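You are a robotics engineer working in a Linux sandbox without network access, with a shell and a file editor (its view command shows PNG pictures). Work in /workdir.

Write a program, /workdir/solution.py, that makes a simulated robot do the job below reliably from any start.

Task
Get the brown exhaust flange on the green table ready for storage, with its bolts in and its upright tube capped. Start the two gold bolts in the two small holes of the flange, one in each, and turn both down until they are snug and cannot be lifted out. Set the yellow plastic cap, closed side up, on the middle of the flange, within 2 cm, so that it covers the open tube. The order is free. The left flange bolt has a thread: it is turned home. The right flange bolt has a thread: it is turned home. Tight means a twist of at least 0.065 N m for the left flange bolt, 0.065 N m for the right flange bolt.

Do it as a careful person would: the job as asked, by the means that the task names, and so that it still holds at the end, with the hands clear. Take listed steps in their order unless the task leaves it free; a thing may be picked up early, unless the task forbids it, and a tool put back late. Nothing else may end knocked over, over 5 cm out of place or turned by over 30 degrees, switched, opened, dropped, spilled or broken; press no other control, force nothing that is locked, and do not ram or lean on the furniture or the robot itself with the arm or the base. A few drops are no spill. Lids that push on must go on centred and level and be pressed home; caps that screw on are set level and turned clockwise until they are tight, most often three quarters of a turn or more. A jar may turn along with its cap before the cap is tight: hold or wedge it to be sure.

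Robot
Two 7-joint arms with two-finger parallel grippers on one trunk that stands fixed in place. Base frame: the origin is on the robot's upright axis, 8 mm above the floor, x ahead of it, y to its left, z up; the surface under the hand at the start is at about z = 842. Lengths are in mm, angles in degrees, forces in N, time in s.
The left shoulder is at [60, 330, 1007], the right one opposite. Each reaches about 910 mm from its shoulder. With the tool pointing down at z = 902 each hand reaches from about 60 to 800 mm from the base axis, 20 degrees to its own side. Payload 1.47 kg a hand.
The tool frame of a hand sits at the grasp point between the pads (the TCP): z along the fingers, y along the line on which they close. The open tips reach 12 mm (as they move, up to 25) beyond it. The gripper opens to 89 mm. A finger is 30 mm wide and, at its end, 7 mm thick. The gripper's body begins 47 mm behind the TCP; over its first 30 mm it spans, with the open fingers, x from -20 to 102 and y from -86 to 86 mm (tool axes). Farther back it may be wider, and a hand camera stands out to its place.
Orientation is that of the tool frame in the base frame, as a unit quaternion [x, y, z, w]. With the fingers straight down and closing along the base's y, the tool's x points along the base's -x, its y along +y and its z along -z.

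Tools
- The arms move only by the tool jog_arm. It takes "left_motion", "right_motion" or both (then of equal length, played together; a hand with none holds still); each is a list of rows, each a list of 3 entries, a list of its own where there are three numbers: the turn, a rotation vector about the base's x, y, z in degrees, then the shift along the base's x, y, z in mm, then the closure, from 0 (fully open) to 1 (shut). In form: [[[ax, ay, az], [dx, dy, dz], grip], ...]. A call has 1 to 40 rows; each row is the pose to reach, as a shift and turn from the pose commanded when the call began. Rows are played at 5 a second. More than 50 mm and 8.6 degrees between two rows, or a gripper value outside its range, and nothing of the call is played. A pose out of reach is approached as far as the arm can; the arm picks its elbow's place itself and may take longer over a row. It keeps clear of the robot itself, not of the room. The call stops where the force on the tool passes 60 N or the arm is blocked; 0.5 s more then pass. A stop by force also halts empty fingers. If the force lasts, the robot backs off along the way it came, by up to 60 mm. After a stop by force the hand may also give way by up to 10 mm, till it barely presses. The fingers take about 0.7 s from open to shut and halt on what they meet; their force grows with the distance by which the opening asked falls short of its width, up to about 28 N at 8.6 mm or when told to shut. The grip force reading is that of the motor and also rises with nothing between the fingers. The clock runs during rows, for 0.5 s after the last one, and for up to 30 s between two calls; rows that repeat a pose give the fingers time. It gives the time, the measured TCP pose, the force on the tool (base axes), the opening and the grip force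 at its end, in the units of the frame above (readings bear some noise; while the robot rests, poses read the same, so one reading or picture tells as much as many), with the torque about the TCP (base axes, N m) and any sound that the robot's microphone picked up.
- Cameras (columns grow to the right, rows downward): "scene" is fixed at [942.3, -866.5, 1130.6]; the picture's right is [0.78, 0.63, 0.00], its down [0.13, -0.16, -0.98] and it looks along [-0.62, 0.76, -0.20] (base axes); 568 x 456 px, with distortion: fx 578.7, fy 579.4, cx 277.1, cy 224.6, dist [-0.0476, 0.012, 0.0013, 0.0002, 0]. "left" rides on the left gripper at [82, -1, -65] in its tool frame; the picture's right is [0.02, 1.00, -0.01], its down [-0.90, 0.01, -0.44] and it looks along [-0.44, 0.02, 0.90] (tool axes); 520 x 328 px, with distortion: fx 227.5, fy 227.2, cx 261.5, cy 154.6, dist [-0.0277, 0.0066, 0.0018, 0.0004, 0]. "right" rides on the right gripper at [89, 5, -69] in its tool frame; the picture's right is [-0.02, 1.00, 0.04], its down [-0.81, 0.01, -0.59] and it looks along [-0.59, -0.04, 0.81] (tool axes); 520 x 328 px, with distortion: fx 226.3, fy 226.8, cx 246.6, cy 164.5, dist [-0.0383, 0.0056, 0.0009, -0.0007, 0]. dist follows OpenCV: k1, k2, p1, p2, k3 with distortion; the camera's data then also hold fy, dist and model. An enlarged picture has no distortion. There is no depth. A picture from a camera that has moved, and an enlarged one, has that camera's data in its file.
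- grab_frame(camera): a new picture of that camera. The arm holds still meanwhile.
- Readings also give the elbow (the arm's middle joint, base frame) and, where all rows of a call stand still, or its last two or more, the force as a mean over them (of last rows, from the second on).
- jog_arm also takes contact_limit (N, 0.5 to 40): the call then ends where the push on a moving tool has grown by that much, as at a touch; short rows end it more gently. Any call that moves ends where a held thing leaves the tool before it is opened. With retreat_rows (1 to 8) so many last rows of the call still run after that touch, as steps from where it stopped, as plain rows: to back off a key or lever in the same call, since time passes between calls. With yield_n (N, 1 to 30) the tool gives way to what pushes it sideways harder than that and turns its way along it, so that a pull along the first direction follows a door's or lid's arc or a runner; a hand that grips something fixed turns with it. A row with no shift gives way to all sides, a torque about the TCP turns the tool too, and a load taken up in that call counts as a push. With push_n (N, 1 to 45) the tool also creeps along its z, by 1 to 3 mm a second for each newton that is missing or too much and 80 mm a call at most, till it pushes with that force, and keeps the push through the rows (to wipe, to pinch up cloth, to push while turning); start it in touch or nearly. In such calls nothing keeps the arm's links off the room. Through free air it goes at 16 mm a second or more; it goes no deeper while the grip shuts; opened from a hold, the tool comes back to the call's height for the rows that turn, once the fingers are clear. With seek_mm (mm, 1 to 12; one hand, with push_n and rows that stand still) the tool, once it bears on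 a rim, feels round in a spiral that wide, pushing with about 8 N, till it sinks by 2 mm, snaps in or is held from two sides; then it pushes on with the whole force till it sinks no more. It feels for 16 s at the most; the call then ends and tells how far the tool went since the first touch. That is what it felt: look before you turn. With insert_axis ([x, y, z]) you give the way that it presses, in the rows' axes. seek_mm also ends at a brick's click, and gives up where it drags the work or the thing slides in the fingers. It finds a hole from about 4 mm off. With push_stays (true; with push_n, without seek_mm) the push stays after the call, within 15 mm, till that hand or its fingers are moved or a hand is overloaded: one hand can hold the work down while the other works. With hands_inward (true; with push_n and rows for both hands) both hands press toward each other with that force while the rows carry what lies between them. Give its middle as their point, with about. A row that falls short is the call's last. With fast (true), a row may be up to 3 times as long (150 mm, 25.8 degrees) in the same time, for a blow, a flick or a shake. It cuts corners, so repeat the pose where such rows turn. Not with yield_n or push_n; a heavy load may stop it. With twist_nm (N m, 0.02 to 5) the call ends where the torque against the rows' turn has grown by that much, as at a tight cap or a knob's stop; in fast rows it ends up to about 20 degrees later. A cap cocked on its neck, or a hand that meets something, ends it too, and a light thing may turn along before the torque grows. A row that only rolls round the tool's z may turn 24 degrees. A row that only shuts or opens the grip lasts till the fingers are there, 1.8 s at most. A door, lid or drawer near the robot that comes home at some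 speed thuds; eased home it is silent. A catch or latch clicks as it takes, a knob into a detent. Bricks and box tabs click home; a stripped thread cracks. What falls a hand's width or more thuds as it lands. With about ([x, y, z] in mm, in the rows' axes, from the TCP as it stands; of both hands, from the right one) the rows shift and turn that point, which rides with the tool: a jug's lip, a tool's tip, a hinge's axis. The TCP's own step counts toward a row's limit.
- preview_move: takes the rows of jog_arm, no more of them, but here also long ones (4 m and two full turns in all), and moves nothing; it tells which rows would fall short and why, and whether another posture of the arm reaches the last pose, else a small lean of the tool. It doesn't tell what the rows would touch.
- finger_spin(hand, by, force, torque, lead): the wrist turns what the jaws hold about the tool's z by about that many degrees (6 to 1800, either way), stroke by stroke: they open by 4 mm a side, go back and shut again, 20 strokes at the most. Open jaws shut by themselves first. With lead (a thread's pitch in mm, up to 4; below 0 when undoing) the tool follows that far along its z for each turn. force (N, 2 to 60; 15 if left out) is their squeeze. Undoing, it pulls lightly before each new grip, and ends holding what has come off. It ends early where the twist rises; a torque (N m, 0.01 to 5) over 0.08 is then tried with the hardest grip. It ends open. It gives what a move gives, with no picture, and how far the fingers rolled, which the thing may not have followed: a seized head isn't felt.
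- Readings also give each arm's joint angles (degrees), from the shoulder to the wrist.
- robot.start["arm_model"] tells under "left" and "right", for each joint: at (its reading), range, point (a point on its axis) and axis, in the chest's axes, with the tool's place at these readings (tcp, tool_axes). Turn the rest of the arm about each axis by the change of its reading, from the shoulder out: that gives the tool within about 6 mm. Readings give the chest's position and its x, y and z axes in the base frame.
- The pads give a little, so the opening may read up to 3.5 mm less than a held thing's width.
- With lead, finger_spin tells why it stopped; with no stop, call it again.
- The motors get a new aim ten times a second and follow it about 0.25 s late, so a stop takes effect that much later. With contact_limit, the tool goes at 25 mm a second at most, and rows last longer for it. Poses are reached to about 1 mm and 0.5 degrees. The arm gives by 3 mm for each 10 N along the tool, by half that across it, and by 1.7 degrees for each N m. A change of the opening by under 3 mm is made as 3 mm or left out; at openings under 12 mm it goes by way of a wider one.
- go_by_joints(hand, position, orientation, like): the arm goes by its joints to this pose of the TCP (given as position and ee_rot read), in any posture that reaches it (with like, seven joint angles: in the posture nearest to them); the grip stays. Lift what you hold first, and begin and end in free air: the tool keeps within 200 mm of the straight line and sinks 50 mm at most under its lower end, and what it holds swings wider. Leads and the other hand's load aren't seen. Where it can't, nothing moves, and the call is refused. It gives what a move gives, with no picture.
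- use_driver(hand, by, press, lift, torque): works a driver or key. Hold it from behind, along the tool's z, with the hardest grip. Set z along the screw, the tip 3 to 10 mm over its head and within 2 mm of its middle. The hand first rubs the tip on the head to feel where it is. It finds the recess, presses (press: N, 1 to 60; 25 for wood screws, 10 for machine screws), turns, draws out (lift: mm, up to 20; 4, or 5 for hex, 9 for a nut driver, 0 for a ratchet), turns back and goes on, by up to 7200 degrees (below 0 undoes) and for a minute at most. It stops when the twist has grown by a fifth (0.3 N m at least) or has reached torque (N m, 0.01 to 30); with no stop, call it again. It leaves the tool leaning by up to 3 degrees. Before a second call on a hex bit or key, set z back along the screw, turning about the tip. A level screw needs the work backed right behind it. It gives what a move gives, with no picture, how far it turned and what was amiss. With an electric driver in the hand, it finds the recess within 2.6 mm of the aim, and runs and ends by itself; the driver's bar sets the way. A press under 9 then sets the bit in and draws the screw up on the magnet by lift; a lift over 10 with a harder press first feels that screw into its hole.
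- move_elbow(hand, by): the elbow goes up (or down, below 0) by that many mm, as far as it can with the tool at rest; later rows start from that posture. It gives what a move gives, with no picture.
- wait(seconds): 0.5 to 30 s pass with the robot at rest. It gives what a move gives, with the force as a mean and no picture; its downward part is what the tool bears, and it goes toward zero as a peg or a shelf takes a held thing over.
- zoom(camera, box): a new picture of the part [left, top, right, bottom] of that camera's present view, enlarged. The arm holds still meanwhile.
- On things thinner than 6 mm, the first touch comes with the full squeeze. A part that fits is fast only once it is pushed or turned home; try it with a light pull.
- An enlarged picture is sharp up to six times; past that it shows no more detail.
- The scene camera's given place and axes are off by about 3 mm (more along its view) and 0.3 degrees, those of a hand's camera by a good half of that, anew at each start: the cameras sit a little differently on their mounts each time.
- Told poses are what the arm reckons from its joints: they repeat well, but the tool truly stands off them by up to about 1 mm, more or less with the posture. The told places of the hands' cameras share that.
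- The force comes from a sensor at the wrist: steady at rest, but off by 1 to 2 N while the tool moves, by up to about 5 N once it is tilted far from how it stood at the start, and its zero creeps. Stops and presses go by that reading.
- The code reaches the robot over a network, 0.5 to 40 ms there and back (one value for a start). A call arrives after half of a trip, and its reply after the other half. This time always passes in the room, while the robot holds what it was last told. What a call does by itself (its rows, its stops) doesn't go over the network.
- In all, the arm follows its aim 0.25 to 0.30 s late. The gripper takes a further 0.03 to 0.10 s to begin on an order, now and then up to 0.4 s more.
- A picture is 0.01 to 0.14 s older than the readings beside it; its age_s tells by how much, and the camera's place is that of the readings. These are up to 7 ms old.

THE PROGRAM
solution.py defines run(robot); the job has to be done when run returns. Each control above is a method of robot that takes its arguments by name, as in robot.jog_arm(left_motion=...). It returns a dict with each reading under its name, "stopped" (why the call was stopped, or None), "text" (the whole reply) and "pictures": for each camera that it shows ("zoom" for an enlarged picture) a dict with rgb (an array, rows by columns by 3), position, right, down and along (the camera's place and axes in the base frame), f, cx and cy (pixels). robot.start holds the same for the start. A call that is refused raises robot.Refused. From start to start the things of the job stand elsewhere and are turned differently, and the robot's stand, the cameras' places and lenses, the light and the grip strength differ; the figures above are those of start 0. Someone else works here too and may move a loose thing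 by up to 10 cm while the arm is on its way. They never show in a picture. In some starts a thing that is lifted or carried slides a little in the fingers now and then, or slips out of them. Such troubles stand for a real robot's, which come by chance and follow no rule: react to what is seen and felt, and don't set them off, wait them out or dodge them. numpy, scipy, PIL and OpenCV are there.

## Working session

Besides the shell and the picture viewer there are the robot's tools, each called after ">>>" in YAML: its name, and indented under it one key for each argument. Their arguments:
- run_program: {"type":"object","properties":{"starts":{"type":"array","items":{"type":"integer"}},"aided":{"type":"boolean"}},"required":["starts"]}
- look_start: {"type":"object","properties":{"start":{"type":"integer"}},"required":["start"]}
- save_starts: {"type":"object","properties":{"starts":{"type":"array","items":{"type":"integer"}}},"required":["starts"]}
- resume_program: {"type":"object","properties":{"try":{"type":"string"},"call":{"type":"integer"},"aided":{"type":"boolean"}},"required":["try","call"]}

Start 0 reads:
time: 0.0
left_position: [392.0, -6.0, 1175.9]
left_ee_rot: [-0.001, 1.0, 0.001, 0.0]
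left_force: [0.0, 0.0, 0.0]
left_moment: [0.0, 0.0, 0.0]
left_width: 88.8
left_grasp_force: 0.0
left_joint angles: [34.3, 3.2, 11.7, 78.5, -0.7, 98.3, -134.0]
left_elbow: [110.3, 283.1, 1297.0]
right_position: [423.8, -459.2, 1157.7]
right_ee_rot: [0.0, 1.0, 0.0, 0.0]
right_force: [0.0, 0.0, 0.0]
right_moment: [0.0, 0.0, 0.0]
right_width: 88.8
right_grasp_force: 0.2
right_joint angles: [-57.1, -18.2, 29.4, 101.1, 8.8, 94.7, 151.9]
right_elbow: [56.2, -276.0, 1299.8]
chest position: [-0.1, 0.0, 1006.8]
chest axes: [[1.0, -0.0001, 0.0], [0.0001, 1.0, 0.0], [0.0, 0.0, 1.0]]
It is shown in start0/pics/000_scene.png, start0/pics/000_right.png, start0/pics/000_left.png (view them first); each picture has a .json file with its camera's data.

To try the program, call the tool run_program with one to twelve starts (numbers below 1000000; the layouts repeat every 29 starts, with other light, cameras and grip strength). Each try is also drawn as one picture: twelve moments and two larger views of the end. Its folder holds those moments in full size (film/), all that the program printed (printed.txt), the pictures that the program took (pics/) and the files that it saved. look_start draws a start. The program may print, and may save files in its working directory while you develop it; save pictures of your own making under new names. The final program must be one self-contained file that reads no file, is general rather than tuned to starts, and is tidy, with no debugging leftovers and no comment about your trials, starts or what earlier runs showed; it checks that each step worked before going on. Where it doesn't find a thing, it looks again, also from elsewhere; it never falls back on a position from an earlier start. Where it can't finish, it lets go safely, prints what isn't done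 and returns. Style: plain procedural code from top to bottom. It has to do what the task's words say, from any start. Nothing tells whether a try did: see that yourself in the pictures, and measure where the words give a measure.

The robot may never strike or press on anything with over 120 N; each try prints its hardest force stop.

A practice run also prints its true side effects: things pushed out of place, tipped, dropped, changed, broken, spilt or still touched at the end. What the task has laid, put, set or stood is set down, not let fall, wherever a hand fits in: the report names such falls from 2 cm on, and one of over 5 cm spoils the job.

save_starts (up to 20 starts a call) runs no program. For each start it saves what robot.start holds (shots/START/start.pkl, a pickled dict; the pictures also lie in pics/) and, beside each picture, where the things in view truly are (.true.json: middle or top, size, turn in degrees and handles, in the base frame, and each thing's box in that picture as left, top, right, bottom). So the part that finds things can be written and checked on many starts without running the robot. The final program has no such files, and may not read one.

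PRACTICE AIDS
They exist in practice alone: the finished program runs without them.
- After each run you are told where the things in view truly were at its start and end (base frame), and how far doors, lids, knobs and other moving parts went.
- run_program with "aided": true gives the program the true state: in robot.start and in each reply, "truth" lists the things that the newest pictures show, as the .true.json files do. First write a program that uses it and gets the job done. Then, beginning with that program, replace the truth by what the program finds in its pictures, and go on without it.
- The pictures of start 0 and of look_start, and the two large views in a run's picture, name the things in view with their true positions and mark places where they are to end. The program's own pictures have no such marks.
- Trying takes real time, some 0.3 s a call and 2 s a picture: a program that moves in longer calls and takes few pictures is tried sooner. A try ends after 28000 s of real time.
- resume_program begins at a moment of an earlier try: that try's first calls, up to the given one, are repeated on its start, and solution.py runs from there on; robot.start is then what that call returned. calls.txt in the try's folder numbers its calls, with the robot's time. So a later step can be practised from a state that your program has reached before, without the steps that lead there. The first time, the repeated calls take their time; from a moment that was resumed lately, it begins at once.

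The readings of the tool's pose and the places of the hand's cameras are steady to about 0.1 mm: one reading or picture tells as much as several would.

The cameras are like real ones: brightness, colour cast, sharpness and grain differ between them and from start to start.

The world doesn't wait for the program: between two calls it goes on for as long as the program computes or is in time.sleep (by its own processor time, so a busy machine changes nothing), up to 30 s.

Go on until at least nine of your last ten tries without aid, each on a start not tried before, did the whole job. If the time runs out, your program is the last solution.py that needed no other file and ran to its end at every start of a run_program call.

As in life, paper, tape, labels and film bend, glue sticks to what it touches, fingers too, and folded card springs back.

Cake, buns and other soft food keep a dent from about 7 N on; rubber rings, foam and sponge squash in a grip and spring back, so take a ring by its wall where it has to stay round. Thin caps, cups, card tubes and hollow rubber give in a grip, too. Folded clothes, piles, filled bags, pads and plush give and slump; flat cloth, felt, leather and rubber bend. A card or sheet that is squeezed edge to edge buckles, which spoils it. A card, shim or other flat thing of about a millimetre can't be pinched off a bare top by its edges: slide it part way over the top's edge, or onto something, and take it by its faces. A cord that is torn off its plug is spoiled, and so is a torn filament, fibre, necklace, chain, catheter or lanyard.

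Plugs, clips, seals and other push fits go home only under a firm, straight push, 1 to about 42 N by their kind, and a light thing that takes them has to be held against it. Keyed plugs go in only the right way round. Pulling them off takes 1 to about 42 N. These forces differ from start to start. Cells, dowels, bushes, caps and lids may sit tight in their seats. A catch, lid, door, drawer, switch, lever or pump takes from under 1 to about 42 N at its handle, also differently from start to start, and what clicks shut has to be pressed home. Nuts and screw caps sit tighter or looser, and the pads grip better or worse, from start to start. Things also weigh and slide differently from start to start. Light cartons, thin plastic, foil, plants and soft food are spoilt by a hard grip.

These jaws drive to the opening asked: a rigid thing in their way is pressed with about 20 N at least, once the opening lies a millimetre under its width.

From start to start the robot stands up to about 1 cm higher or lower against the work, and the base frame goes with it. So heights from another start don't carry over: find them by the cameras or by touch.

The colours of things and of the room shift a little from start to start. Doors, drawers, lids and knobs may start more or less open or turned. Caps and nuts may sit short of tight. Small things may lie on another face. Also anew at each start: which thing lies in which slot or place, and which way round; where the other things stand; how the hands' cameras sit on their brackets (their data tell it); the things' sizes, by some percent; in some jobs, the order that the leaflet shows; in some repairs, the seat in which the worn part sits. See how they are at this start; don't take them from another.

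```bash
cd /workdir && ls -laR . | head -50 && cat start0/pics/*.json && python3 -c "import cv2, scipy, numpy; print(cv2.__version__, scipy.__version__, numpy.__version__)"; nproc; free -g
```

```text
.:
total 16
drwxr-xr-x  4 agent agent 4096 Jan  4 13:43 .
drwxr-xr-x 22 root  root  4096 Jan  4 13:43 ..
drwxr-xr-x  2 agent agent 4096 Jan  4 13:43 pics
drwxr-xr-x  3 agent agent 4096 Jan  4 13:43 start0

./pics:
total 8
drwxr-xr-x 2 agent agent 4096 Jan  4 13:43 .
drwxr-xr-x 4 agent agent 4096 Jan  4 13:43 ..

./start0:
total 12
drwxr-xr-x 3 agent agent 4096 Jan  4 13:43 .
drwxr-xr-x 4 agent agent 4096 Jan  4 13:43 ..
drwxr-xr-x 2 agent agent 4096 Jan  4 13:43 pics

./start0/pics:
total 792
drwxr-xr-x 2 agent agent   4096 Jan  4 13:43 .
drwxr-xr-x 3 agent agent   4096 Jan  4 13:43 ..
-rw-r--r-- 1 agent agent    272 Jan  1  1970 000_left.json
-rw-r--r-- 1 agent agent 208915 Jan  1  1970 000_left.png
-rw-r--r-- 1 agent agent    276 Jan  1  1970 000_right.json
-rw-r--r-- 1 agent agent 235507 Jan  1  1970 000_right.png
-rw-r--r-- 1 agent agent    272 Jan  1  1970 000_scene.json
-rw-r--r-- 1 agent agent 338077 Jan  1  1970 000_scene.png
{"position": [311.0, -6.2, 1241.0], "right": [-0.0225, 0.9996, 0.0157], "down": [0.8977, 0.0132, 0.4403], "along": [0.4401, 0.024, -0.8977], "f": 227.5, "cx": 261.5, "cy": 154.6, "fy": 227.2, "dist": [-0.0277, 0.0066, 0.0018, 0.0004, 0], "model": "radial", "age_s": 0.025}{"position": [334.3, -454.5, 1226.7], "right": [0.0199, 0.9992, -0.0344], "down": [0.808, 0.0042, 0.5892], "along": [0.5888, -0.0395, -0.8073], "f": 226.3, "cx": 246.6, "cy": 164.5, "fy": 226.8, "dist": [-0.0383, 0.0056, 0.0009, -0.0007, 0], "model": "radial", "age_s": 0.044}{"position": [942.3, -866.5, 1130.6], "right": [0.7764, 0.6303, 0.0], "down": [0.1273, -0.1568, -0.9794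], "along": [-0.6173, 0.7604, -0.202], "f": 578.7, "cx": 277.1, "cy": 224.6, "fy": 579.4, "dist": [-0.0476, 0.012, 0.0013, 0.0002, 0], "model": "radial", "age_s": 0.049}4.12.0 1.16.1 2.3.5
2
               total        used        free      shared  buff/cache   available
Mem:               3           0           3           0           0           3
Swap:              0           0           0
```

View /workdir/start0/pics/000_scene.png

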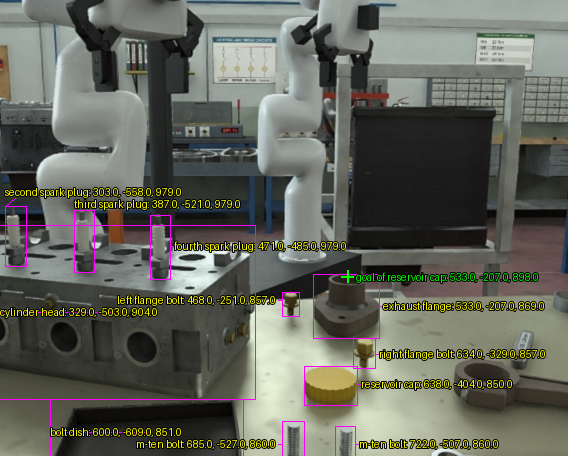

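View /workdir/start0/pics/000_right.png

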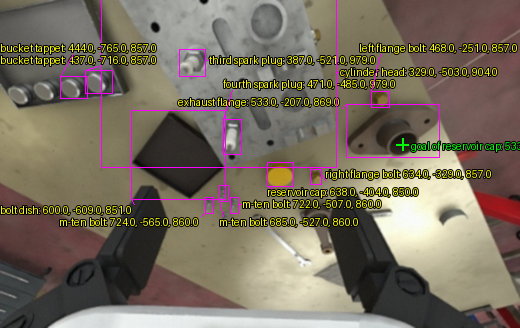

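View /workdir/start0/pics/000_left.png

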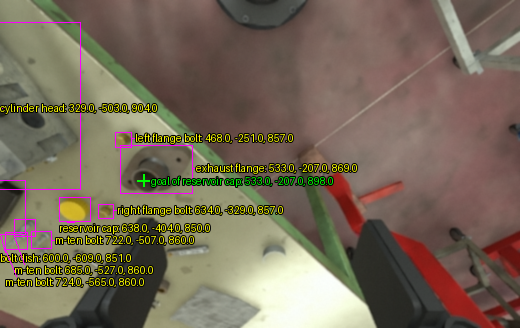

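>>> save_starts:
  starts: [0,1,2,3,4,5,6,7,8,9,10,11,12,13,14,15,16,17,18,19]

```text
shots/0: start.pkl, pics/000_scene.true.json, pics/000_right.true.json, pics/000_left.true.json
shots/1: start.pkl, pics/000_scene.true.json, pics/000_right.true.json, pics/000_left.true.json
shots/2: start.pkl, pics/000_scene.true.json, pics/000_right.true.json, pics/000_left.true.json
shots/3: start.pkl, pics/000_scene.true.json, pics/000_right.true.json, pics/000_left.true.json
shots/4: start.pkl, pics/000_scene.true.json, pics/000_right.true.json, pics/000_left.true.json
shots/5: start.pkl, pics/000_scene.true.json, pics/000_right.true.json, pics/000_left.true.json
shots/6: start.pkl, pics/000_scene.true.json, pics/000_right.true.json, pics/000_left.true.json
shots/7: start.pkl, pics/000_scene.true.json, pics/000_right.true.json, pics/000_left.true.json
shots/8: start.pkl, pics/000_scene.true.json, pics/000_right.true.json, pics/000_left.true.json
shots/9: start.pkl, pics/000_scene.true.json, pics/000_right.true.json, pics/000_left.true.json
shots/10: start.pkl, pics/000_scene.true.json, pics/000_right.true.json, pics/000_left.true.json
shots/11: start.pkl, pics/000_scene.true.json, pics/000_right.true.json, pics/000_left.true.json
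shots/12: start.pkl, pics/000_scene.true.json, pics/000_right.true.json, pics/000_left.true.json
shots/13: start.pkl, pics/000_scene.true.json, pics/000_right.true.json, pics/000_left.true.json
shots/14: start.pkl, pics/000_scene.true.json, pics/000_right.true.json, pics/000_left.true.json
shots/15: start.pkl, pics/000_scene.true.json, pics/000_right.true.json, pics/000_left.true.json
shots/16: start.pkl, pics/000_scene.true.json, pics/000_right.true.json, pics/000_left.true.json
shots/17: start.pkl, pics/000_scene.true.json, pics/000_right.true.json, pics/000_left.true.json
shots/18: start.pkl, pics/000_scene.true.json, pics/000_right.true.json, pics/000_left.true.json
shots/19: start.pkl, pics/000_scene.true.json, pics/000_right.true.json, pics/000_left.true.json
```

```bash
cd /workdir && cat shots/0/pics/000_scene.true.json; echo; cat shots/0/pics/000_right.true.json; echo; python3 -c "
import pickle
d=pickle.load(open('shots/0/start.pkl','rb'))
for k,v in d.items():
    if k=='pictures':
        for c,p in v.items():
            print(c,{a:(b if a!='rgb' else b.shape) for a,b in p.items()})
    else: print(k,v)
"; ls shots/0/pics
```

```text
{"time_s": 0.0, "things": [{"name": "exhaust flange", "centre": [533.0, -207.0, 869.0], "size": [154.0, 92.0, 55.0], "yaw": -64.0, "tilt": 0, "foot_top_z": [842.0, 897.0], "box": [313, 274, 379, 338]}, {"name": "reservoir cap", "centre": [638.0, -404.0, 850.0], "size": [53.0, 53.0, 16.0], "yaw": 90.0, "tilt": 0, "foot_top_z": [842.0, 858.0], "box": [304, 366, 357, 405]}, {"name": "fourth spark plug", "centre": [471.0, -485.0, 979.0], "size": [23.0, 20.0, 78.0], "yaw": 23.0, "tilt": 0, "foot_top_z": [940.0, 1018.0], "box": [150, 215, 170, 279]}, {"name": "third spark plug", "centre": [387.0, -521.0, 979.0], "size": [23.0, 20.0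, 78.0], "yaw": 23.0, "tilt": 0, "foot_top_z": [940.0, 1018.0], "box": [74, 210, 94, 272]}, {"name": "second spark plug", "centre": [303.0, -558.0, 979.0], "size": [23.0, 20.0, 78.0], "yaw": 23.0, "tilt": 0, "foot_top_z": [940.0, 1018.0], "box": [5, 206, 26, 266]}, {"name": "cylinder head", "centre": [329.0, -503.0, 904.0], "size": [400.0, 170.0, 125.0], "yaw": 23.0, "tilt": 0, "foot_top_z": [842.0, 967.0], "box": [-18, 225, 255, 399]}, {"name": "left flange bolt", "centre": [468.0, -251.0, 857.0], "size": [24.0, 24.0, 31.0], "yaw": -48.0, "tilt": 0, "foot_top_z": [842.0, 873.0], "box": [282, 292, 299, 316]}, {"name": "right flange bolt", "centre": [634.0, -329.0, 857.0], "size": [24.0, 24.0, 31.0], "yaw": -48.0, "tilt": 0, "foot_top_z": [842.0, 873.0], "box": [353, 338, 375, 368]}, {"name": "bolt dish", "centre": [600.0, -609.0, 851.0], "size": [149.0, 149.0, 19.0], "yaw": 46.0, "tilt": 0, "foot_top_z": [842.0, 861.0], "box": [50, 399, 243, 462]}, {"name": "bucket tappet", "centre": [437.0, -716.0, 857.0], "size": [31.0, 31.0, 25.0], "yaw": 93.0, "tilt": 0, "foot_top_z": [845.0, 870.0]}, {"name": "m-ten bolt", "centre": [685.0, -527.0, 860.0], "size": [18.0, 16.0, 36.0], "yaw": 25.0, "tilt": 0, "foot_top_z": [842.0, 878.0], "box": [282, 421, 304, 462]}, {"name": "m-ten bolt", "centre": [722.0, -507.0, 860.0], "size": [18.0, 16.0, 36.0], "yaw": 67.0, "tilt": 0, "foot_top_z": [842.0, 878.0], "box": [335, 426, 355, 462]}, {"name": "bucket tappet", "centre": [444.0, -765.0, 857.0], "size": [31.0, 31.0, 25.0], "yaw": 96.0, "tilt": 0, "foot_top_z": [845.0, 870.0]}, {"name": "m-ten bolt", "centre": [724.0, -565.0, 860.0], "size": [18.0, 16.0, 36.0], "yaw": 58.0, "tilt": 0, "foot_top_z": [842.0, 878.0]}]}
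{"time_s": 0.0, "things": [{"name": "exhaust flange", "centre": [533.0, -207.0, 869.0], "size": [154.0, 92.0, 55.0], "yaw": -64.0, "tilt": 0, "foot_top_z": [842.0, 897.0], "box": [346, 104, 439, 157]}, {"name": "reservoir cap", "centre": [638.0, -404.0, 850.0], "size": [53.0, 53.0, 16.0], "yaw": 90.0, "tilt": 0, "foot_top_z": [842.0, 858.0], "box": [267, 162, 293, 186]}, {"name": "fourth spark plug", "centre": [471.0, -485.0, 979.0], "size": [23.0, 20.0, 78.0], "yaw": 23.0, "tilt": 0, "foot_top_z": [940.0, 1018.0], "box": [223, 119, 241, 154]}, {"name": "third spark plug", "centre": [387.0, -521.0, 979.0], "size": [23.0, 20.0, 78.0], "yaw": 23.0, "tilt": 0, "foot_top_z": [940.0, 1018.0], "box": [179, 49, 205, 76]}, {"name": "second spark plug", "centre": [303.0, -558.0, 979.0], "size": [23.0, 20.0, 78.0], "yaw": 23.0, "tilt": 0, "foot_top_z": [940.0, 1018.0]}, {"name": "cylinder head", "centre": [329.0, -503.0, 904.0], "size": [400.0, 170.0, 125.0], "yaw": 23.0, "tilt": 0, "foot_top_z": [842.0, 967.0], "box": [101, -15, 336, 167]}, {"name": "left flange bolt", "centre": [468.0, -251.0, 857.0], "size": [24.0, 24.0, 31.0], "yaw": -48.0, "tilt": 0, "foot_top_z": [842.0, 873.0], "box": [371, 91, 389, 107]}, {"name": "right flange bolt", "centre": [634.0, -329.0, 857.0], "size": [24.0, 24.0, 31.0], "yaw": -48.0, "tilt": 0, "foot_top_z": [842.0, 873.0], "box": [310, 169, 321, 184]}, {"name": "bolt dish", "centre": [600.0, -609.0, 851.0], "size": [149.0, 149.0, 19.0], "yaw": 46.0, "tilt": 0, "foot_top_z": [842.0, 861.0], "box": [131, 110, 225, 199]}, {"name": "bucket tappet", "centre": [437.0, -716.0, 857.0], "size": [31.0, 31.0, 25.0], "yaw": 93.0, "tilt": 0, "foot_top_z": [845.0, 870.0], "box": [85, 70, 112, 93]}, {"name": "m-ten bolt", "centre": [685.0, -527.0, 860.0], "size":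 [18.0, 16.0, 36.0], "yaw": 25.0, "tilt": 0, "foot_top_z": [842.0, 878.0], "box": [219, 185, 228, 201]}, {"name": "m-ten bolt", "centre": [722.0, -507.0, 860.0], "size": [18.0, 16.0, 36.0], "yaw": 67.0, "tilt": 0, "foot_top_z": [842.0, 878.0], "box": [230, 197, 238, 213]}, {"name": "bucket tappet", "centre": [444.0, -765.0, 857.0], "size": [31.0, 31.0, 25.0], "yaw": 96.0, "tilt": 0, "foot_top_z": [845.0, 870.0], "box": [60, 76, 87, 98]}, {"name": "m-ten bolt", "centre": [724.0, -565.0, 860.0], "size": [18.0, 16.0, 36.0], "yaw": 58.0, "tilt": 0, "foot_top_z": [842.0, 878.0], "box": [205, 197, 213, 213]}]}
stopped None
text time: 0.0
left_position: [392.0, -6.0, 1175.9]
left_ee_rot: [-0.001, 1.0, 0.001, 0.0]
left_force: [0.0, 0.0, 0.0]
left_moment: [0.0, 0.0, 0.0]
left_width: 88.8
left_grasp_force: 0.0
left_joint angles: [34.3, 3.2, 11.7, 78.5, -0.7, 98.3, -134.0]
left_elbow: [110.3, 283.1, 1297.0]
right_position: [423.8, -459.2, 1157.7]
right_ee_rot: [0.0, 1.0, 0.0, 0.0]
right_force: [0.0, 0.0, 0.0]
right_moment: [0.0, 0.0, 0.0]
right_width: 88.8
right_grasp_force: 0.2
right_joint angles: [-57.1, -18.2, 29.4, 101.1, 8.8, 94.7, 151.9]
right_elbow: [56.2, -276.0, 1299.8]
chest position: [-0.1, 0.0, 1006.8]
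chest axes: [[1.0, -0.0001, 0.0], [0.0001, 1.0, 0.0], [0.0, 0.0, 1.0]]
time 0.0
left_position [392.0, -6.0, 1175.9]
left_ee_rot [-0.001, 1.0, 0.001, 0.0]
left_force [0.0, 0.0, 0.0]
left_moment [0.0, 0.0, 0.0]
left_width 88.8
left_grasp_force 0.0
left_joint angles [34.3, 3.2, 11.7, 78.5, -0.7, 98.3, -134.0]
left_elbow [110.3, 283.1, 1297.0]
right_position [423.8, -459.2, 1157.7]
right_ee_rot [0.0, 1.0, 0.0, 0.0]
right_force [0.0, 0.0, 0.0]
right_moment [0.0, 0.0, 0.0]
right_width 88.8
right_grasp_force 0.2
right_joint angles [-57.1, -18.2, 29.4, 101.1, 8.8, 94.7, 151.9]
right_elbow [56.2, -276.0, 1299.8]
chest position [-0.1, 0.0, 1006.8]
chest axes [[1.0, -0.0001, 0.0], [0.0001, 1.0, 0.0], [0.0, 0.0, 1.0]]
scene {'position': array([ 942.3, -866.5, 1130.6]), 'right': array([0.7764, 0.6303, 0.    ]), 'down': array([ 0.1273, -0.1568, -0.9794]), 'along': array([-0.6173,  0.7604, -0.202 ]), 'f': 578.7, 'cx': 277.1, 'cy': 224.6, 'fy': 579.4, 'dist': array([-0.0476,  0.012 ,  0.0013,  0.0002,  0.    ]), 'model': 'radial', 'age_s': 0.049, 'rgb': (456, 568, 3)}
right {'position': array([ 334.3, -454.5, 1226.7]), 'right': array([ 0.0199,  0.9992, -0.0344]), 'down': array([0.808 , 0.0042, 0.5892]), 'along': array([ 0.5888, -0.0395, -0.8073]), 'f': 226.3, 'cx': 246.6, 'cy': 164.5, 'fy': 226.8, 'dist': array([-0.0383,  0.0056,  0.0009, -0.0007,  0.    ]), 'model': 'radial', 'age_s': 0.044, 'rgb': (328, 520, 3)}
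left {'position': array([ 311. ,   -6.2, 1241. ]), 'right': array([-0.0225,  0.9996,  0.0157]), 'down': array([0.8977, 0.0132, 0.4403]), 'along': array([ 0.4401,  0.024 , -0.8977]), 'f': 227.5, 'cx': 261.5, 'cy': 154.6, 'fy': 227.2, 'dist': array([-0.0277,  0.0066,  0.0018,  0.0004,  0.    ]), 'model': 'radial', 'age_s': 0.025, 'rgb': (328, 520, 3)}
arm_model {'left': {'at': [34.29, 3.22, 11.69, 78.54, -0.73, 98.32, -134.03], 'range': [[-175.0, 175.0], [-116.0, 118.0], [-175.0, 175.0], [-3.0, 181.0], [-175.0, 175.0], [-95.0, 178.0], [-175.0, 175.0]], 'point': [[60.0, 330.0, 0.0], [60.0, 330.0, 0.0], [73.6, 320.7, 292.5], [110.0, 283.0, 289.7], [338.8, 48.5, 415.8], [338.8, 48.5, 415.8], [391.8, -6.0, 318.8]], 'axis': [[0.0, 0.0, -1.0], [0.5634, 0.8262, 0.0], [-0.0464, 0.0316, -0.9984], [0.7188, 0.6951, -0.0114], [-0.689, 0.7102, -0.1446], [0.7176, 0.6965, 0.0012], [-0.0007, -0.001, 1.0]], 'slides': [False, False, False, False, False, False, False], 'tcp': [391.9, -5.8, 169.0], 'tool_axes': [[-1.0, -0.0019, -0.0007], [-0.0019, 1.0, 0.001], [0.0007, 0.001, -1.0]]}, 'right': {'at': [-57.05, -18.16, 29.41, 101.11, 8.83, 94.75, 151.86], 'range': [[-175.0, 175.0], [-116.0, 118.0], [-175.0, 175.0], [-3.0, 181.0], [-175.0, 175.0], [-95.0, 178.0], [-175.0, 175.0]], 'point': [[60.0, -330.0, 0.0], [60.0, -330.0, 0.0], [10.3, -253.4, 278.4], [55.6, -275.8, 292.7], [356.6, -423.2, 397.5], [356.6, -423.2, 397.5], [423.6, -459.1, 300.6]], 'axis': [[0.0, 0.0, 1.0], [0.8392, 0.5439, 0.0], [-0.1695, 0.2616, 0.9502], [0.4772, 0.8654, -0.1531], [0.8788, -0.4699, 0.0833], [0.4715, 0.8819, -0.0001], [0.0004, -0.0004, -1.0]], 'slides': [False, False, False, False, False, False, False], 'tcp': [423.7, -459.1, 150.8], 'tool_axes': [[-1.0, -0.0002, -0.0004], [-0.0002, 1.0, -0.0004], [0.0004, -0.0004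, -1.0]]}}
000_left.json
000_left.png
000_left.true.json
000_right.json
000_right.png
000_right.true.json
000_scene.json
000_scene.png
000_scene.true.json
```

>>> save_starts:
  starts: [20,21,22,23,24,25,26,27,28,29,30,31,32,33,34,35,36,37,38,39]

```text
shots/20: start.pkl, pics/000_scene.true.json, pics/000_right.true.json, pics/000_left.true.json
shots/21: start.pkl, pics/000_scene.true.json, pics/000_right.true.json, pics/000_left.true.json
shots/22: start.pkl, pics/000_scene.true.json, pics/000_right.true.json, pics/000_left.true.json
shots/23: start.pkl, pics/000_scene.true.json, pics/000_right.true.json, pics/000_left.true.json
shots/24: start.pkl, pics/000_scene.true.json, pics/000_right.true.json, pics/000_left.true.json
shots/25: start.pkl, pics/000_scene.true.json, pics/000_right.true.json, pics/000_left.true.json
shots/26: start.pkl, pics/000_scene.true.json, pics/000_right.true.json, pics/000_left.true.json
shots/27: start.pkl, pics/000_scene.true.json, pics/000_right.true.json, pics/000_left.true.json
shots/28: start.pkl, pics/000_scene.true.json, pics/000_right.true.json, pics/000_left.true.json
shots/29: start.pkl, pics/000_scene.true.json, pics/000_right.true.json, pics/000_left.true.json
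shots/30: start.pkl, pics/000_scene.true.json, pics/000_right.true.json, pics/000_left.true.json
shots/31: start.pkl, pics/000_scene.true.json, pics/000_right.true.json, pics/000_left.true.json
shots/32: start.pkl, pics/000_scene.true.json, pics/000_right.true.json, pics/000_left.true.json
shots/33: start.pkl, pics/000_scene.true.json, pics/000_right.true.json, pics/000_left.true.json
shots/34: start.pkl, pics/000_scene.true.json, pics/000_right.true.json, pics/000_left.true.json
shots/35: start.pkl, pics/000_scene.true.json, pics/000_right.true.json, pics/000_left.true.json
shots/36: start.pkl, pics/000_scene.true.json, pics/000_right.true.json, pics/000_left.true.json
shots/37: start.pkl, pics/000_scene.true.json, pics/000_right.true.json, pics/000_left.true.json
shots/38: start.pkl, pics/000_scene.true.json, pics/000_right.true.json, pics/000_left.true.json
shots/39: start.pkl, pics/000_scene.true.json, pics/000_right.true.json, pics/000_left.true.json
```

```bash
cd /workdir && mkdir -p dev && cat > dev/summ.py <<'E'
import json,pickle,sys,glob
import numpy as np
def truth(s):
    T={}
    for c in ['scene','right','left']:
        for t in json.load(open(f'/workdir/shots/{s}/pics/000_{c}.true.json'))['things']:
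            T[(t['name'],tuple(t['centre']))]=t
    return list(T.values())
if __name__=='__main__':
  for s in range(40):
    d=pickle.load(open(f'shots/{s}/start.pkl','rb'))
    T={t['name']:t for t in truth(s)}
    def f(n):
        t=T.get(n)
        return 'none' if t is None else f"{[int(x) for x in t['centre']]} {[int(x) for x in t['size']]} y{int(t['yaw'])} t{t['tilt']}"
    print(s,'F',f('exhaust flange'),'C',f('reservoir cap'),'L',f('left flange bolt'),'R',f('right flange bolt'),'H',f('cylinder head'))
    print('    ',d['left_position'],d['right_position'],d['pictures']['scene']['position'])
E
python3 dev/summ.py
python3 -c "
from PIL import Image
import numpy as np
for cam,w,h in (('scene',568,456),('right',520,328),('left',520,328)):
  for b in range(0,3):
    im=Image.new('RGB',(w*3,h*4))
    for i in range(12):
        im.paste(Image.open(f'shots/{b*12+i}/pics/000_{cam}.png'),((i%3)*w,(i//3)*h))
    im.save(f'dev/m_{cam}_{b}.png')
"
```

```text
0 F [533, -207, 869] [154, 92, 55] y-64 t0 C [638, -404, 850] [53, 53, 16] y90 t0 L [468, -251, 857] [24, 24, 31] y-48 t0 R [634, -329, 857] [24, 24, 31] y-48 t0 H [329, -503, 904] [400, 170, 125] y23 t0
     [392.0, -6.0, 1175.9] [423.8, -459.2, 1157.7] [ 942.3 -866.5 1130.6]
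1 F [641, -59, 881] [154, 92, 55] y22 t0 C [606, -434, 862] [53, 53, 16] y-115 t0 L [509, -165, 869] [24, 24, 31] y-41 t0 R [683, -225, 869] [24, 24, 31] y-41 t0 H [384, -422, 916] [400, 170, 125] y46 t0
     [387.7, 49.4, 1064.1] [427.3, -302.3, 1088.1] [1204.6 -478.5 1340. ]
2 F [600, -226, 869] [154, 92, 55] y-116 t0 C [645, -461, 850] [53, 53, 16] y-75 t0 L [457, -286, 857] [24, 24, 31] y-45 t0 R [627, -357, 857] [24, 24, 31] y-45 t0 H [394, -564, 904] [400, 170, 125] y38 t0
     [319.8, -30.2, 1164.1] [452.4, -462.2, 1092.8] [ 923.2  383.  1167.1]
3 F [622, -197, 871] [154, 92, 55] y163 t0 C [693, -459, 851] [53, 53, 16] y17 t0 L [481, -255, 859] [24, 24, 31] y-48 t0 R [646, -335, 859] [24, 24, 31] y-48 t0 H [334, -526, 906] [400, 170, 125] y36 t0
     [462.5, -9.9, 1098.3] [376.2, -401.4, 1076.8] [1199.8 -510.8 1337.9]
4 F [391, -445, 868] [154, 92, 55] y-154 t0 C [261, -747, 849] [53, 53, 16] y-80 t0 L [266, -459, 856] [24, 24, 31] y-85 t0 R [352, -621, 856] [24, 24, 31] y-85 t0 H [46, -590, 903] [400, 170, 125] y22 t0
     [317.3, -48.1, 1158.5] [356.9, -454.2, 1114.4] [1136.9 -556.2 1164.3]
5 F [702, -109, 876] [154, 92, 55] y-36 t0 C [613, -186, 857] [53, 53, 16] y-23 t0 L [543, -205, 864] [24, 24, 31] y-43 t0 R [716, -269, 864] [24, 24, 31] y-43 t0 H [471, -440, 911] [400, 170, 125] y23 t0
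     [390.6, 27.3, 1092.1] [429.2, -278.0, 1101.2] [ 719.5  572.4 1141.6]
6 F [662, -122, 877] [154, 92, 55] y-116 t0 C [689, -421, 858] [53, 53, 16] y36 t0 L [507, -225, 865] [24, 24, 31] y-45 t0 R none H [387, -488, 912] [400, 170, 125] y34 t0
     [458.6, 64.0, 1168.5] [296.0, -256.7, 1168.4] [ 884.2 -880.2 1252.9]
7 F [573, 123, 876] [154, 92, 55] y78 t0 C [768, -1, 856] [53, 53, 16] y176 t0 L [513, -24, 864] [24, 24, 31] y-5 t0 R none H [570, -297, 911] [400, 170, 125] y90 t0
     [358.5, 155.6, 1167.8] [375.4, -109.1, 1187.4] [1081.8  527.4 1237. ]
8 F [516, 138, 873] [154, 92, 55] y-19 t0 C [765, 27, 853] [53, 53, 16] y59 t0 L [522, 32, 861] [24, 24, 31] y3 t0 R [688, 111, 861] [24, 24, 31] y3 t0 H [624, -219, 908] [400, 170, 125] y76 t0
     [330.4, 209.9, 1131.9] [386.6, -63.9, 1139.7] [1040.7  616.2 1226.2]
9 F [691, -181, 875] [154, 92, 55] y56 t0 C [749, -361, 855] [53, 53, 16] y155 t0 L [538, -220, 863] [24, 24, 31] y-39 t0 R [714, -271, 863] [24, 24, 31] y-39 t0 H [435, -486, 910] [400, 170, 125] y48 t0
     [391.1, 23.2, 1173.3] [368.4, -280.5, 1082.1] [1025.2  711.5 1477.2]
10 F [615, -214, 872] [154, 92, 55] y-1 t0 C [706, -443, 852] [53, 53, 16] y-99 t0 L [496, -271, 860] [24, 24, 31] y-50 t0 R [660, -355, 860] [24, 24, 31] y-50 t0 H [380, -483, 907] [400, 170, 125] y24 t0
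     [462.2, 23.8, 1111.7] [410.1, -489.4, 1125.9] [1234.3 -234.  1329.8]
11 F [576, -65, 877] [154, 92, 55] y22 t0 C [706, -175, 858] [53, 53, 16] y44 t0 L [487, -175, 865] [24, 24, 31] y-42 t0 R [660, -237, 865] [24, 24, 31] y-42 t0 H [364, -441, 912] [400, 170, 125] y44 t0
     [319.2, 28.5, 1179.7] [361.2, -289.2, 1101.5] [1061.5  336.6 1205.4]
12 F [597, -259, 877] [154, 92, 55] y51 t0 C [607, -452, 857] [53, 53, 16] y-86 t0 L [456, -271, 865] [24, 24, 31] y-51 t0 R [617, -360, 865] [24, 24, 31] y-51 t0 H [293, -468, 912] [400, 170, 125] y42 t0
     [384.5, -74.6, 1087.8] [361.5, -501.2, 1170.6] [ 972.5 -830.7 1167.7]
13 F [584, -99, 883] [154, 92, 55] y-169 t0 C [669, -234, 864] [53, 53, 16] y-49 t0 L [477, -225, 871] [24, 24, 31] y-42 t0 R [650, -288, 871] [24, 24, 31] y-42 t0 H [455, -467, 918] [400, 170, 125] y38 t0
     [386.2, 64.5, 1148.6] [359.6, -291.1, 1094.3] [1487.9  170.  1321.9]
14 F [579, -212, 874] [154, 92, 55] y73 t0 C [618, -494, 854] [53, 53, 16] y163 t0 L [443, -283, 862] [24, 24, 31] y-50 t0 R [606, -368, 862] [24, 24, 31] y-50 t0 H [342, -555, 909] [400, 170, 125] y42 t0
     [343.2, 408.1, 1141.6] [399.0, -494.1, 1119.1] [1119.6  566.1 1227.6]
15 F [630, -124, 880] [154, 92, 55] y-145 t0 C [618, -419, 860] [53, 53, 16] y133 t0 L [488, -201, 868] [24, 24, 31] y-45 t0 R [658, -271, 868] [24, 24, 31] y-45 t0 H [366, -441, 915] [400, 170, 125] y53 t0
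     [319.5, 26.1, 1177.2] [467.0, -440.3, 1113.0] [ 810.3  494.6 1268.5]
16 F [563, 256, 873] [154, 92, 55] y178 t0 C [765, 68, 853] [53, 53, 16] y121 t0 L [563, 39, 861] [24, 24, 31] y7 t0 R [724, 128, 861] [24, 24, 31] y7 t0 H none
     [446.7, 329.4, 1112.0] [317.4, -44.3, 1163.2] [1295.6  110.6 1234.9]
17 F [648, -84, 876] [154, 92, 55] y-35 t0 C [723, -326, 857] [53, 53, 16] y70 t0 L [475, -187, 864] [24, 24, 31] y-42 t0 R [649, -249, 864] [24, 24, 31] y-42 t0 H [375, -496, 911] [400, 170, 125] y44 t0
     [384.9, 71.2, 1116.6] [376.3, -268.8, 1128.8] [1121.4  312.4 1210.4]
18 F [632, -148, 874] [154, 92, 55] y125 t0 C [693, -477, 854] [53, 53, 16] y96 t0 L [507, -244, 862] [24, 24, 31] y-47 t0 R none H [386, -541, 909] [400, 170, 125] y52 t0
     [391.8, 1.0, 1152.9] [333.4, -320.1, 1179.9] [ 978.8  328.  1321.2]
19 F [531, -162, 874] [154, 92, 55] y-74 t0 C [622, -463, 854] [53, 53, 16] y2 t0 L [452, -237, 862] [24, 24, 31] y-46 t0 R [621, -310, 862] [24, 24, 31] y-46 t0 H [300, -506, 909] [400, 170, 125] y29 t0
     [318.6, 22.0, 1164.7] [307.7, -390.1, 1173.3] [1190.5 -192.3 1320.5]
20 F [549, -116, 881] [154, 92, 55] y75 t0 C [630, -327, 861] [53, 53, 16] y-56 t0 L [485, -213, 869] [24, 24, 31] y-40 t0 R [660, -270, 869] [24, 24, 31] y-40 t0 H [417, -525, 916] [400, 170, 125] y59 t0
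     [391.2, 18.2, 1172.0] [452.3, -449.0, 1099.3] [1174.   -43.5 1201.9]
21 F [110, 697, 880] [154, 92, 55] y147 t0 C [341, 723, 861] [53, 53, 16] y-78 t0 L [194, 537, 868] [24, 24, 31] y48 t0 R [255, 711, 868] [24, 24, 31] y48 t0 H none
     [68.5, 730.4, 1089.7] [317.1, 44.9, 1174.6] [ 685.7 1255.5 1217.9]
22 F [680, -98, 883] [154, 92, 55] y164 t0 C [679, -415, 863] [53, 53, 16] y137 t0 L [572, -175, 871] [24, 24, 31] y-41 t0 R none H [456, -457, 918] [400, 170, 125] y59 t0
     [387.7, 56.9, 1113.4] [305.1, -246.5, 1163.1] [ 910.8 -840.4 1237.3]
23 F [650, -116, 868] [154, 92, 55] y-42 t0 C [582, -460, 848] [53, 53, 16] y-157 t0 L [508, -187, 856] [24, 24, 31] y-45 t0 R [678, -259, 856] [24, 24, 31] y-45 t0 H [388, -426, 903] [400, 170, 125] y59 t0
     [389.3, 41.7, 1082.1] [364.8, -285.1, 1131.9] [1262.9 -234.5 1288.9]
24 F [657, -112, 883] [154, 92, 55] y-65 t0 C [805, -373, 863] [53, 53, 16] y24 t0 L [571, -201, 871] [24, 24, 31] y-43 t0 R [743, -265, 871] [24, 24, 31] y-43 t0 H [446, -504, 918] [400, 170, 125] y63 t0
     [391.0, 9.0, 1183.4] [378.3, -267.2, 1101.9] [ 665.9  556.6 1229.3]
25 F [290, -604, 883] [154, 92, 55] y85 t0 C [143, -870, 863] [53, 53, 16] y75 t0 L [139, -567, 871] [24, 24, 31] y-96 t0 R [190, -744, 871] [24, 24, 31] y-96 t0 H [-93, -701, 918] [400, 170, 125] y-6 t0
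     [386.6, -65.3, 1131.7] [67.9, -730.6, 1128.9] [1039.1 -252.9 1309.1]
26 F [562, -190, 876] [154, 92, 55] y-136 t0 C [539, -345, 856] [53, 53, 16] y57 t0 L [460, -277, 864] [24, 24, 31] y-49 t0 R [625, -358, 864] [24, 24, 31] y-49 t0 H [295, -522, 911] [400, 170, 125] y49 t0
     [317.6, -39.8, 1167.5] [367.1, -468.2, 1093.4] [ 726.3  397.6 1195.6]
27 F [613, 160, 882] [154, 92, 55] y-10 t0 C [731, -1, 862] [53, 53, 16] y43 t0 L [510, -4, 870] [24, 24, 31] y0 t0 R [680, 67, 870] [24, 24, 31] y0 t0 H [589, -275, 917] [400, 170, 125] y81 t0
     [346.7, 182.3, 1111.1] [380.5, -91.2, 1105.4] [ 845.8  687.9 1294.1]
28 F [481, 387, 868] [154, 92, 55] y39 t0 C [736, 281, 849] [53, 53, 16] y164 t0 L [478, 241, 856] [24, 24, 31] y0 t0 R [648, 311, 856] [24, 24, 31] y0 t0 H [564, -15, 903] [400, 170, 125] y96 t0
     [355.2, 486.1, 1132.6] [318.3, 38.4, 1168.1] [1263.3  398.5 1209.4]
29 F [533, -207, 869] [154, 92, 55] y-64 t0 C [638, -404, 850] [53, 53, 16] y90 t0 L [468, -251, 857] [24, 24, 31] y-48 t0 R [634, -329, 857] [24, 24, 31] y-48 t0 H [329, -503, 904] [400, 170, 125] y23 t0
     [317.8, -39.7, 1140.8] [356.4, -382.6, 1172.2] [1.1174e+03 1.3000e+00 1.3143e+03]
30 F [641, -59, 881] [154, 92, 55] y22 t0 C [606, -434, 862] [53, 53, 16] y-115 t0 L [509, -165, 869] [24, 24, 31] y-41 t0 R none H [384, -422, 916] [400, 170, 125] y46 t0
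     [413.6, 517.2, 1064.4] [315.6, -232.3, 1191.8] [1044.2  771.8 1289.7]
31 F [600, -226, 869] [154, 92, 55] y-116 t0 C [645, -461, 850] [53, 53, 16] y-75 t0 L [457, -286, 857] [24, 24, 31] y-45 t0 R [627, -357, 857] [24, 24, 31] y-45 t0 H [394, -564, 904] [400, 170, 125] y38 t0
     [316.1, -51.7, 1169.5] [408.0, -527.5, 1073.1] [ 989.8  239.2 1267.7]
32 F [622, -197, 871] [154, 92, 55] y163 t0 C [693, -459, 851] [53, 53, 16] y17 t0 L [481, -255, 859] [24, 24, 31] y-48 t0 R [646, -335, 859] [24, 24, 31] y-48 t0 H [334, -526, 906] [400, 170, 125] y36 t0
     [391.7, -10.0, 1149.8] [423.7, -464.4, 1183.2] [ 754.8  432.9 1262.9]
33 F [391, -445, 868] [154, 92, 55] y-154 t0 C [261, -747, 849] [53, 53, 16] y-80 t0 L [266, -459, 856] [24, 24, 31] y-85 t0 R [352, -621, 856] [24, 24, 31] y-85 t0 H [46, -590, 903] [400, 170, 125] y22 t0
     [316.3, -52.8, 1144.9] [385.7, -472.8, 1139.2] [1100.1 -458.8 1329.9]
34 F [702, -109, 876] [154, 92, 55] y-36 t0 C [613, -186, 857] [53, 53, 16] y-23 t0 L [543, -205, 864] [24, 24, 31] y-43 t0 R none H [471, -440, 911] [400, 170, 125] y23 t0
     [318.7, 35.0, 1163.9] [320.9, -224.8, 1167.5] [1259.2 -161.1 1179.7]
35 F [662, -122, 877] [154, 92, 55] y-116 t0 C [689, -421, 858] [53, 53, 16] y36 t0 L [507, -225, 865] [24, 24, 31] y-45 t0 R [676, -297, 865] [24, 24, 31] y-45 t0 H [387, -488, 912] [400, 170, 125] y34 t0
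     [386.9, 62.3, 1160.5] [373.9, -273.0, 1104.1] [1137.4 -700.3 1162.8]
36 F [573, 123, 876] [154, 92, 55] y78 t0 C [768, -1, 856] [53, 53, 16] y176 t0 L [513, -24, 864] [24, 24, 31] y-5 t0 R [689, 31, 864] [24, 24, 31] y-5 t0 H [570, -297, 911] [400, 170, 125] y90 t0
     [340.5, 193.3, 1159.8] [380.8, -91.6, 1097.4] [  22.2  574.8 1223.9]
37 F [516, 138, 873] [154, 92, 55] y-19 t0 C [765, 27, 853] [53, 53, 16] y59 t0 L [522, 32, 861] [24, 24, 31] y3 t0 R none H [624, -219, 908] [400, 170, 125] y76 t0
     [349.2, 177.3, 1157.6] [379.5, -97.9, 1134.5] [1158.6 -282.3 1295.8]
38 F [691, -181, 875] [154, 92, 55] y56 t0 C [749, -361, 855] [53, 53, 16] y155 t0 L [538, -220, 863] [24, 24, 31] y-39 t0 R none H [435, -486, 910] [400, 170, 125] y48 t0
     [391.5, 1.0, 1167.6] [308.0, -240.4, 1176.7] [1144.2 -700.  1137.8]
39 F [615, -214, 872] [154, 92, 55] y-1 t0 C [706, -443, 852] [53, 53, 16] y-99 t0 L [496, -271, 860] [24, 24, 31] y-50 t0 R [660, -355, 860] [24, 24, 31] y-50 t0 H [380, -483, 907] [400, 170, 125] y24 t0
     [462.7, 23.7, 1111.9] [403.4, -517.3, 1136.5] [ 917.7 -945.9 1204. ]
```

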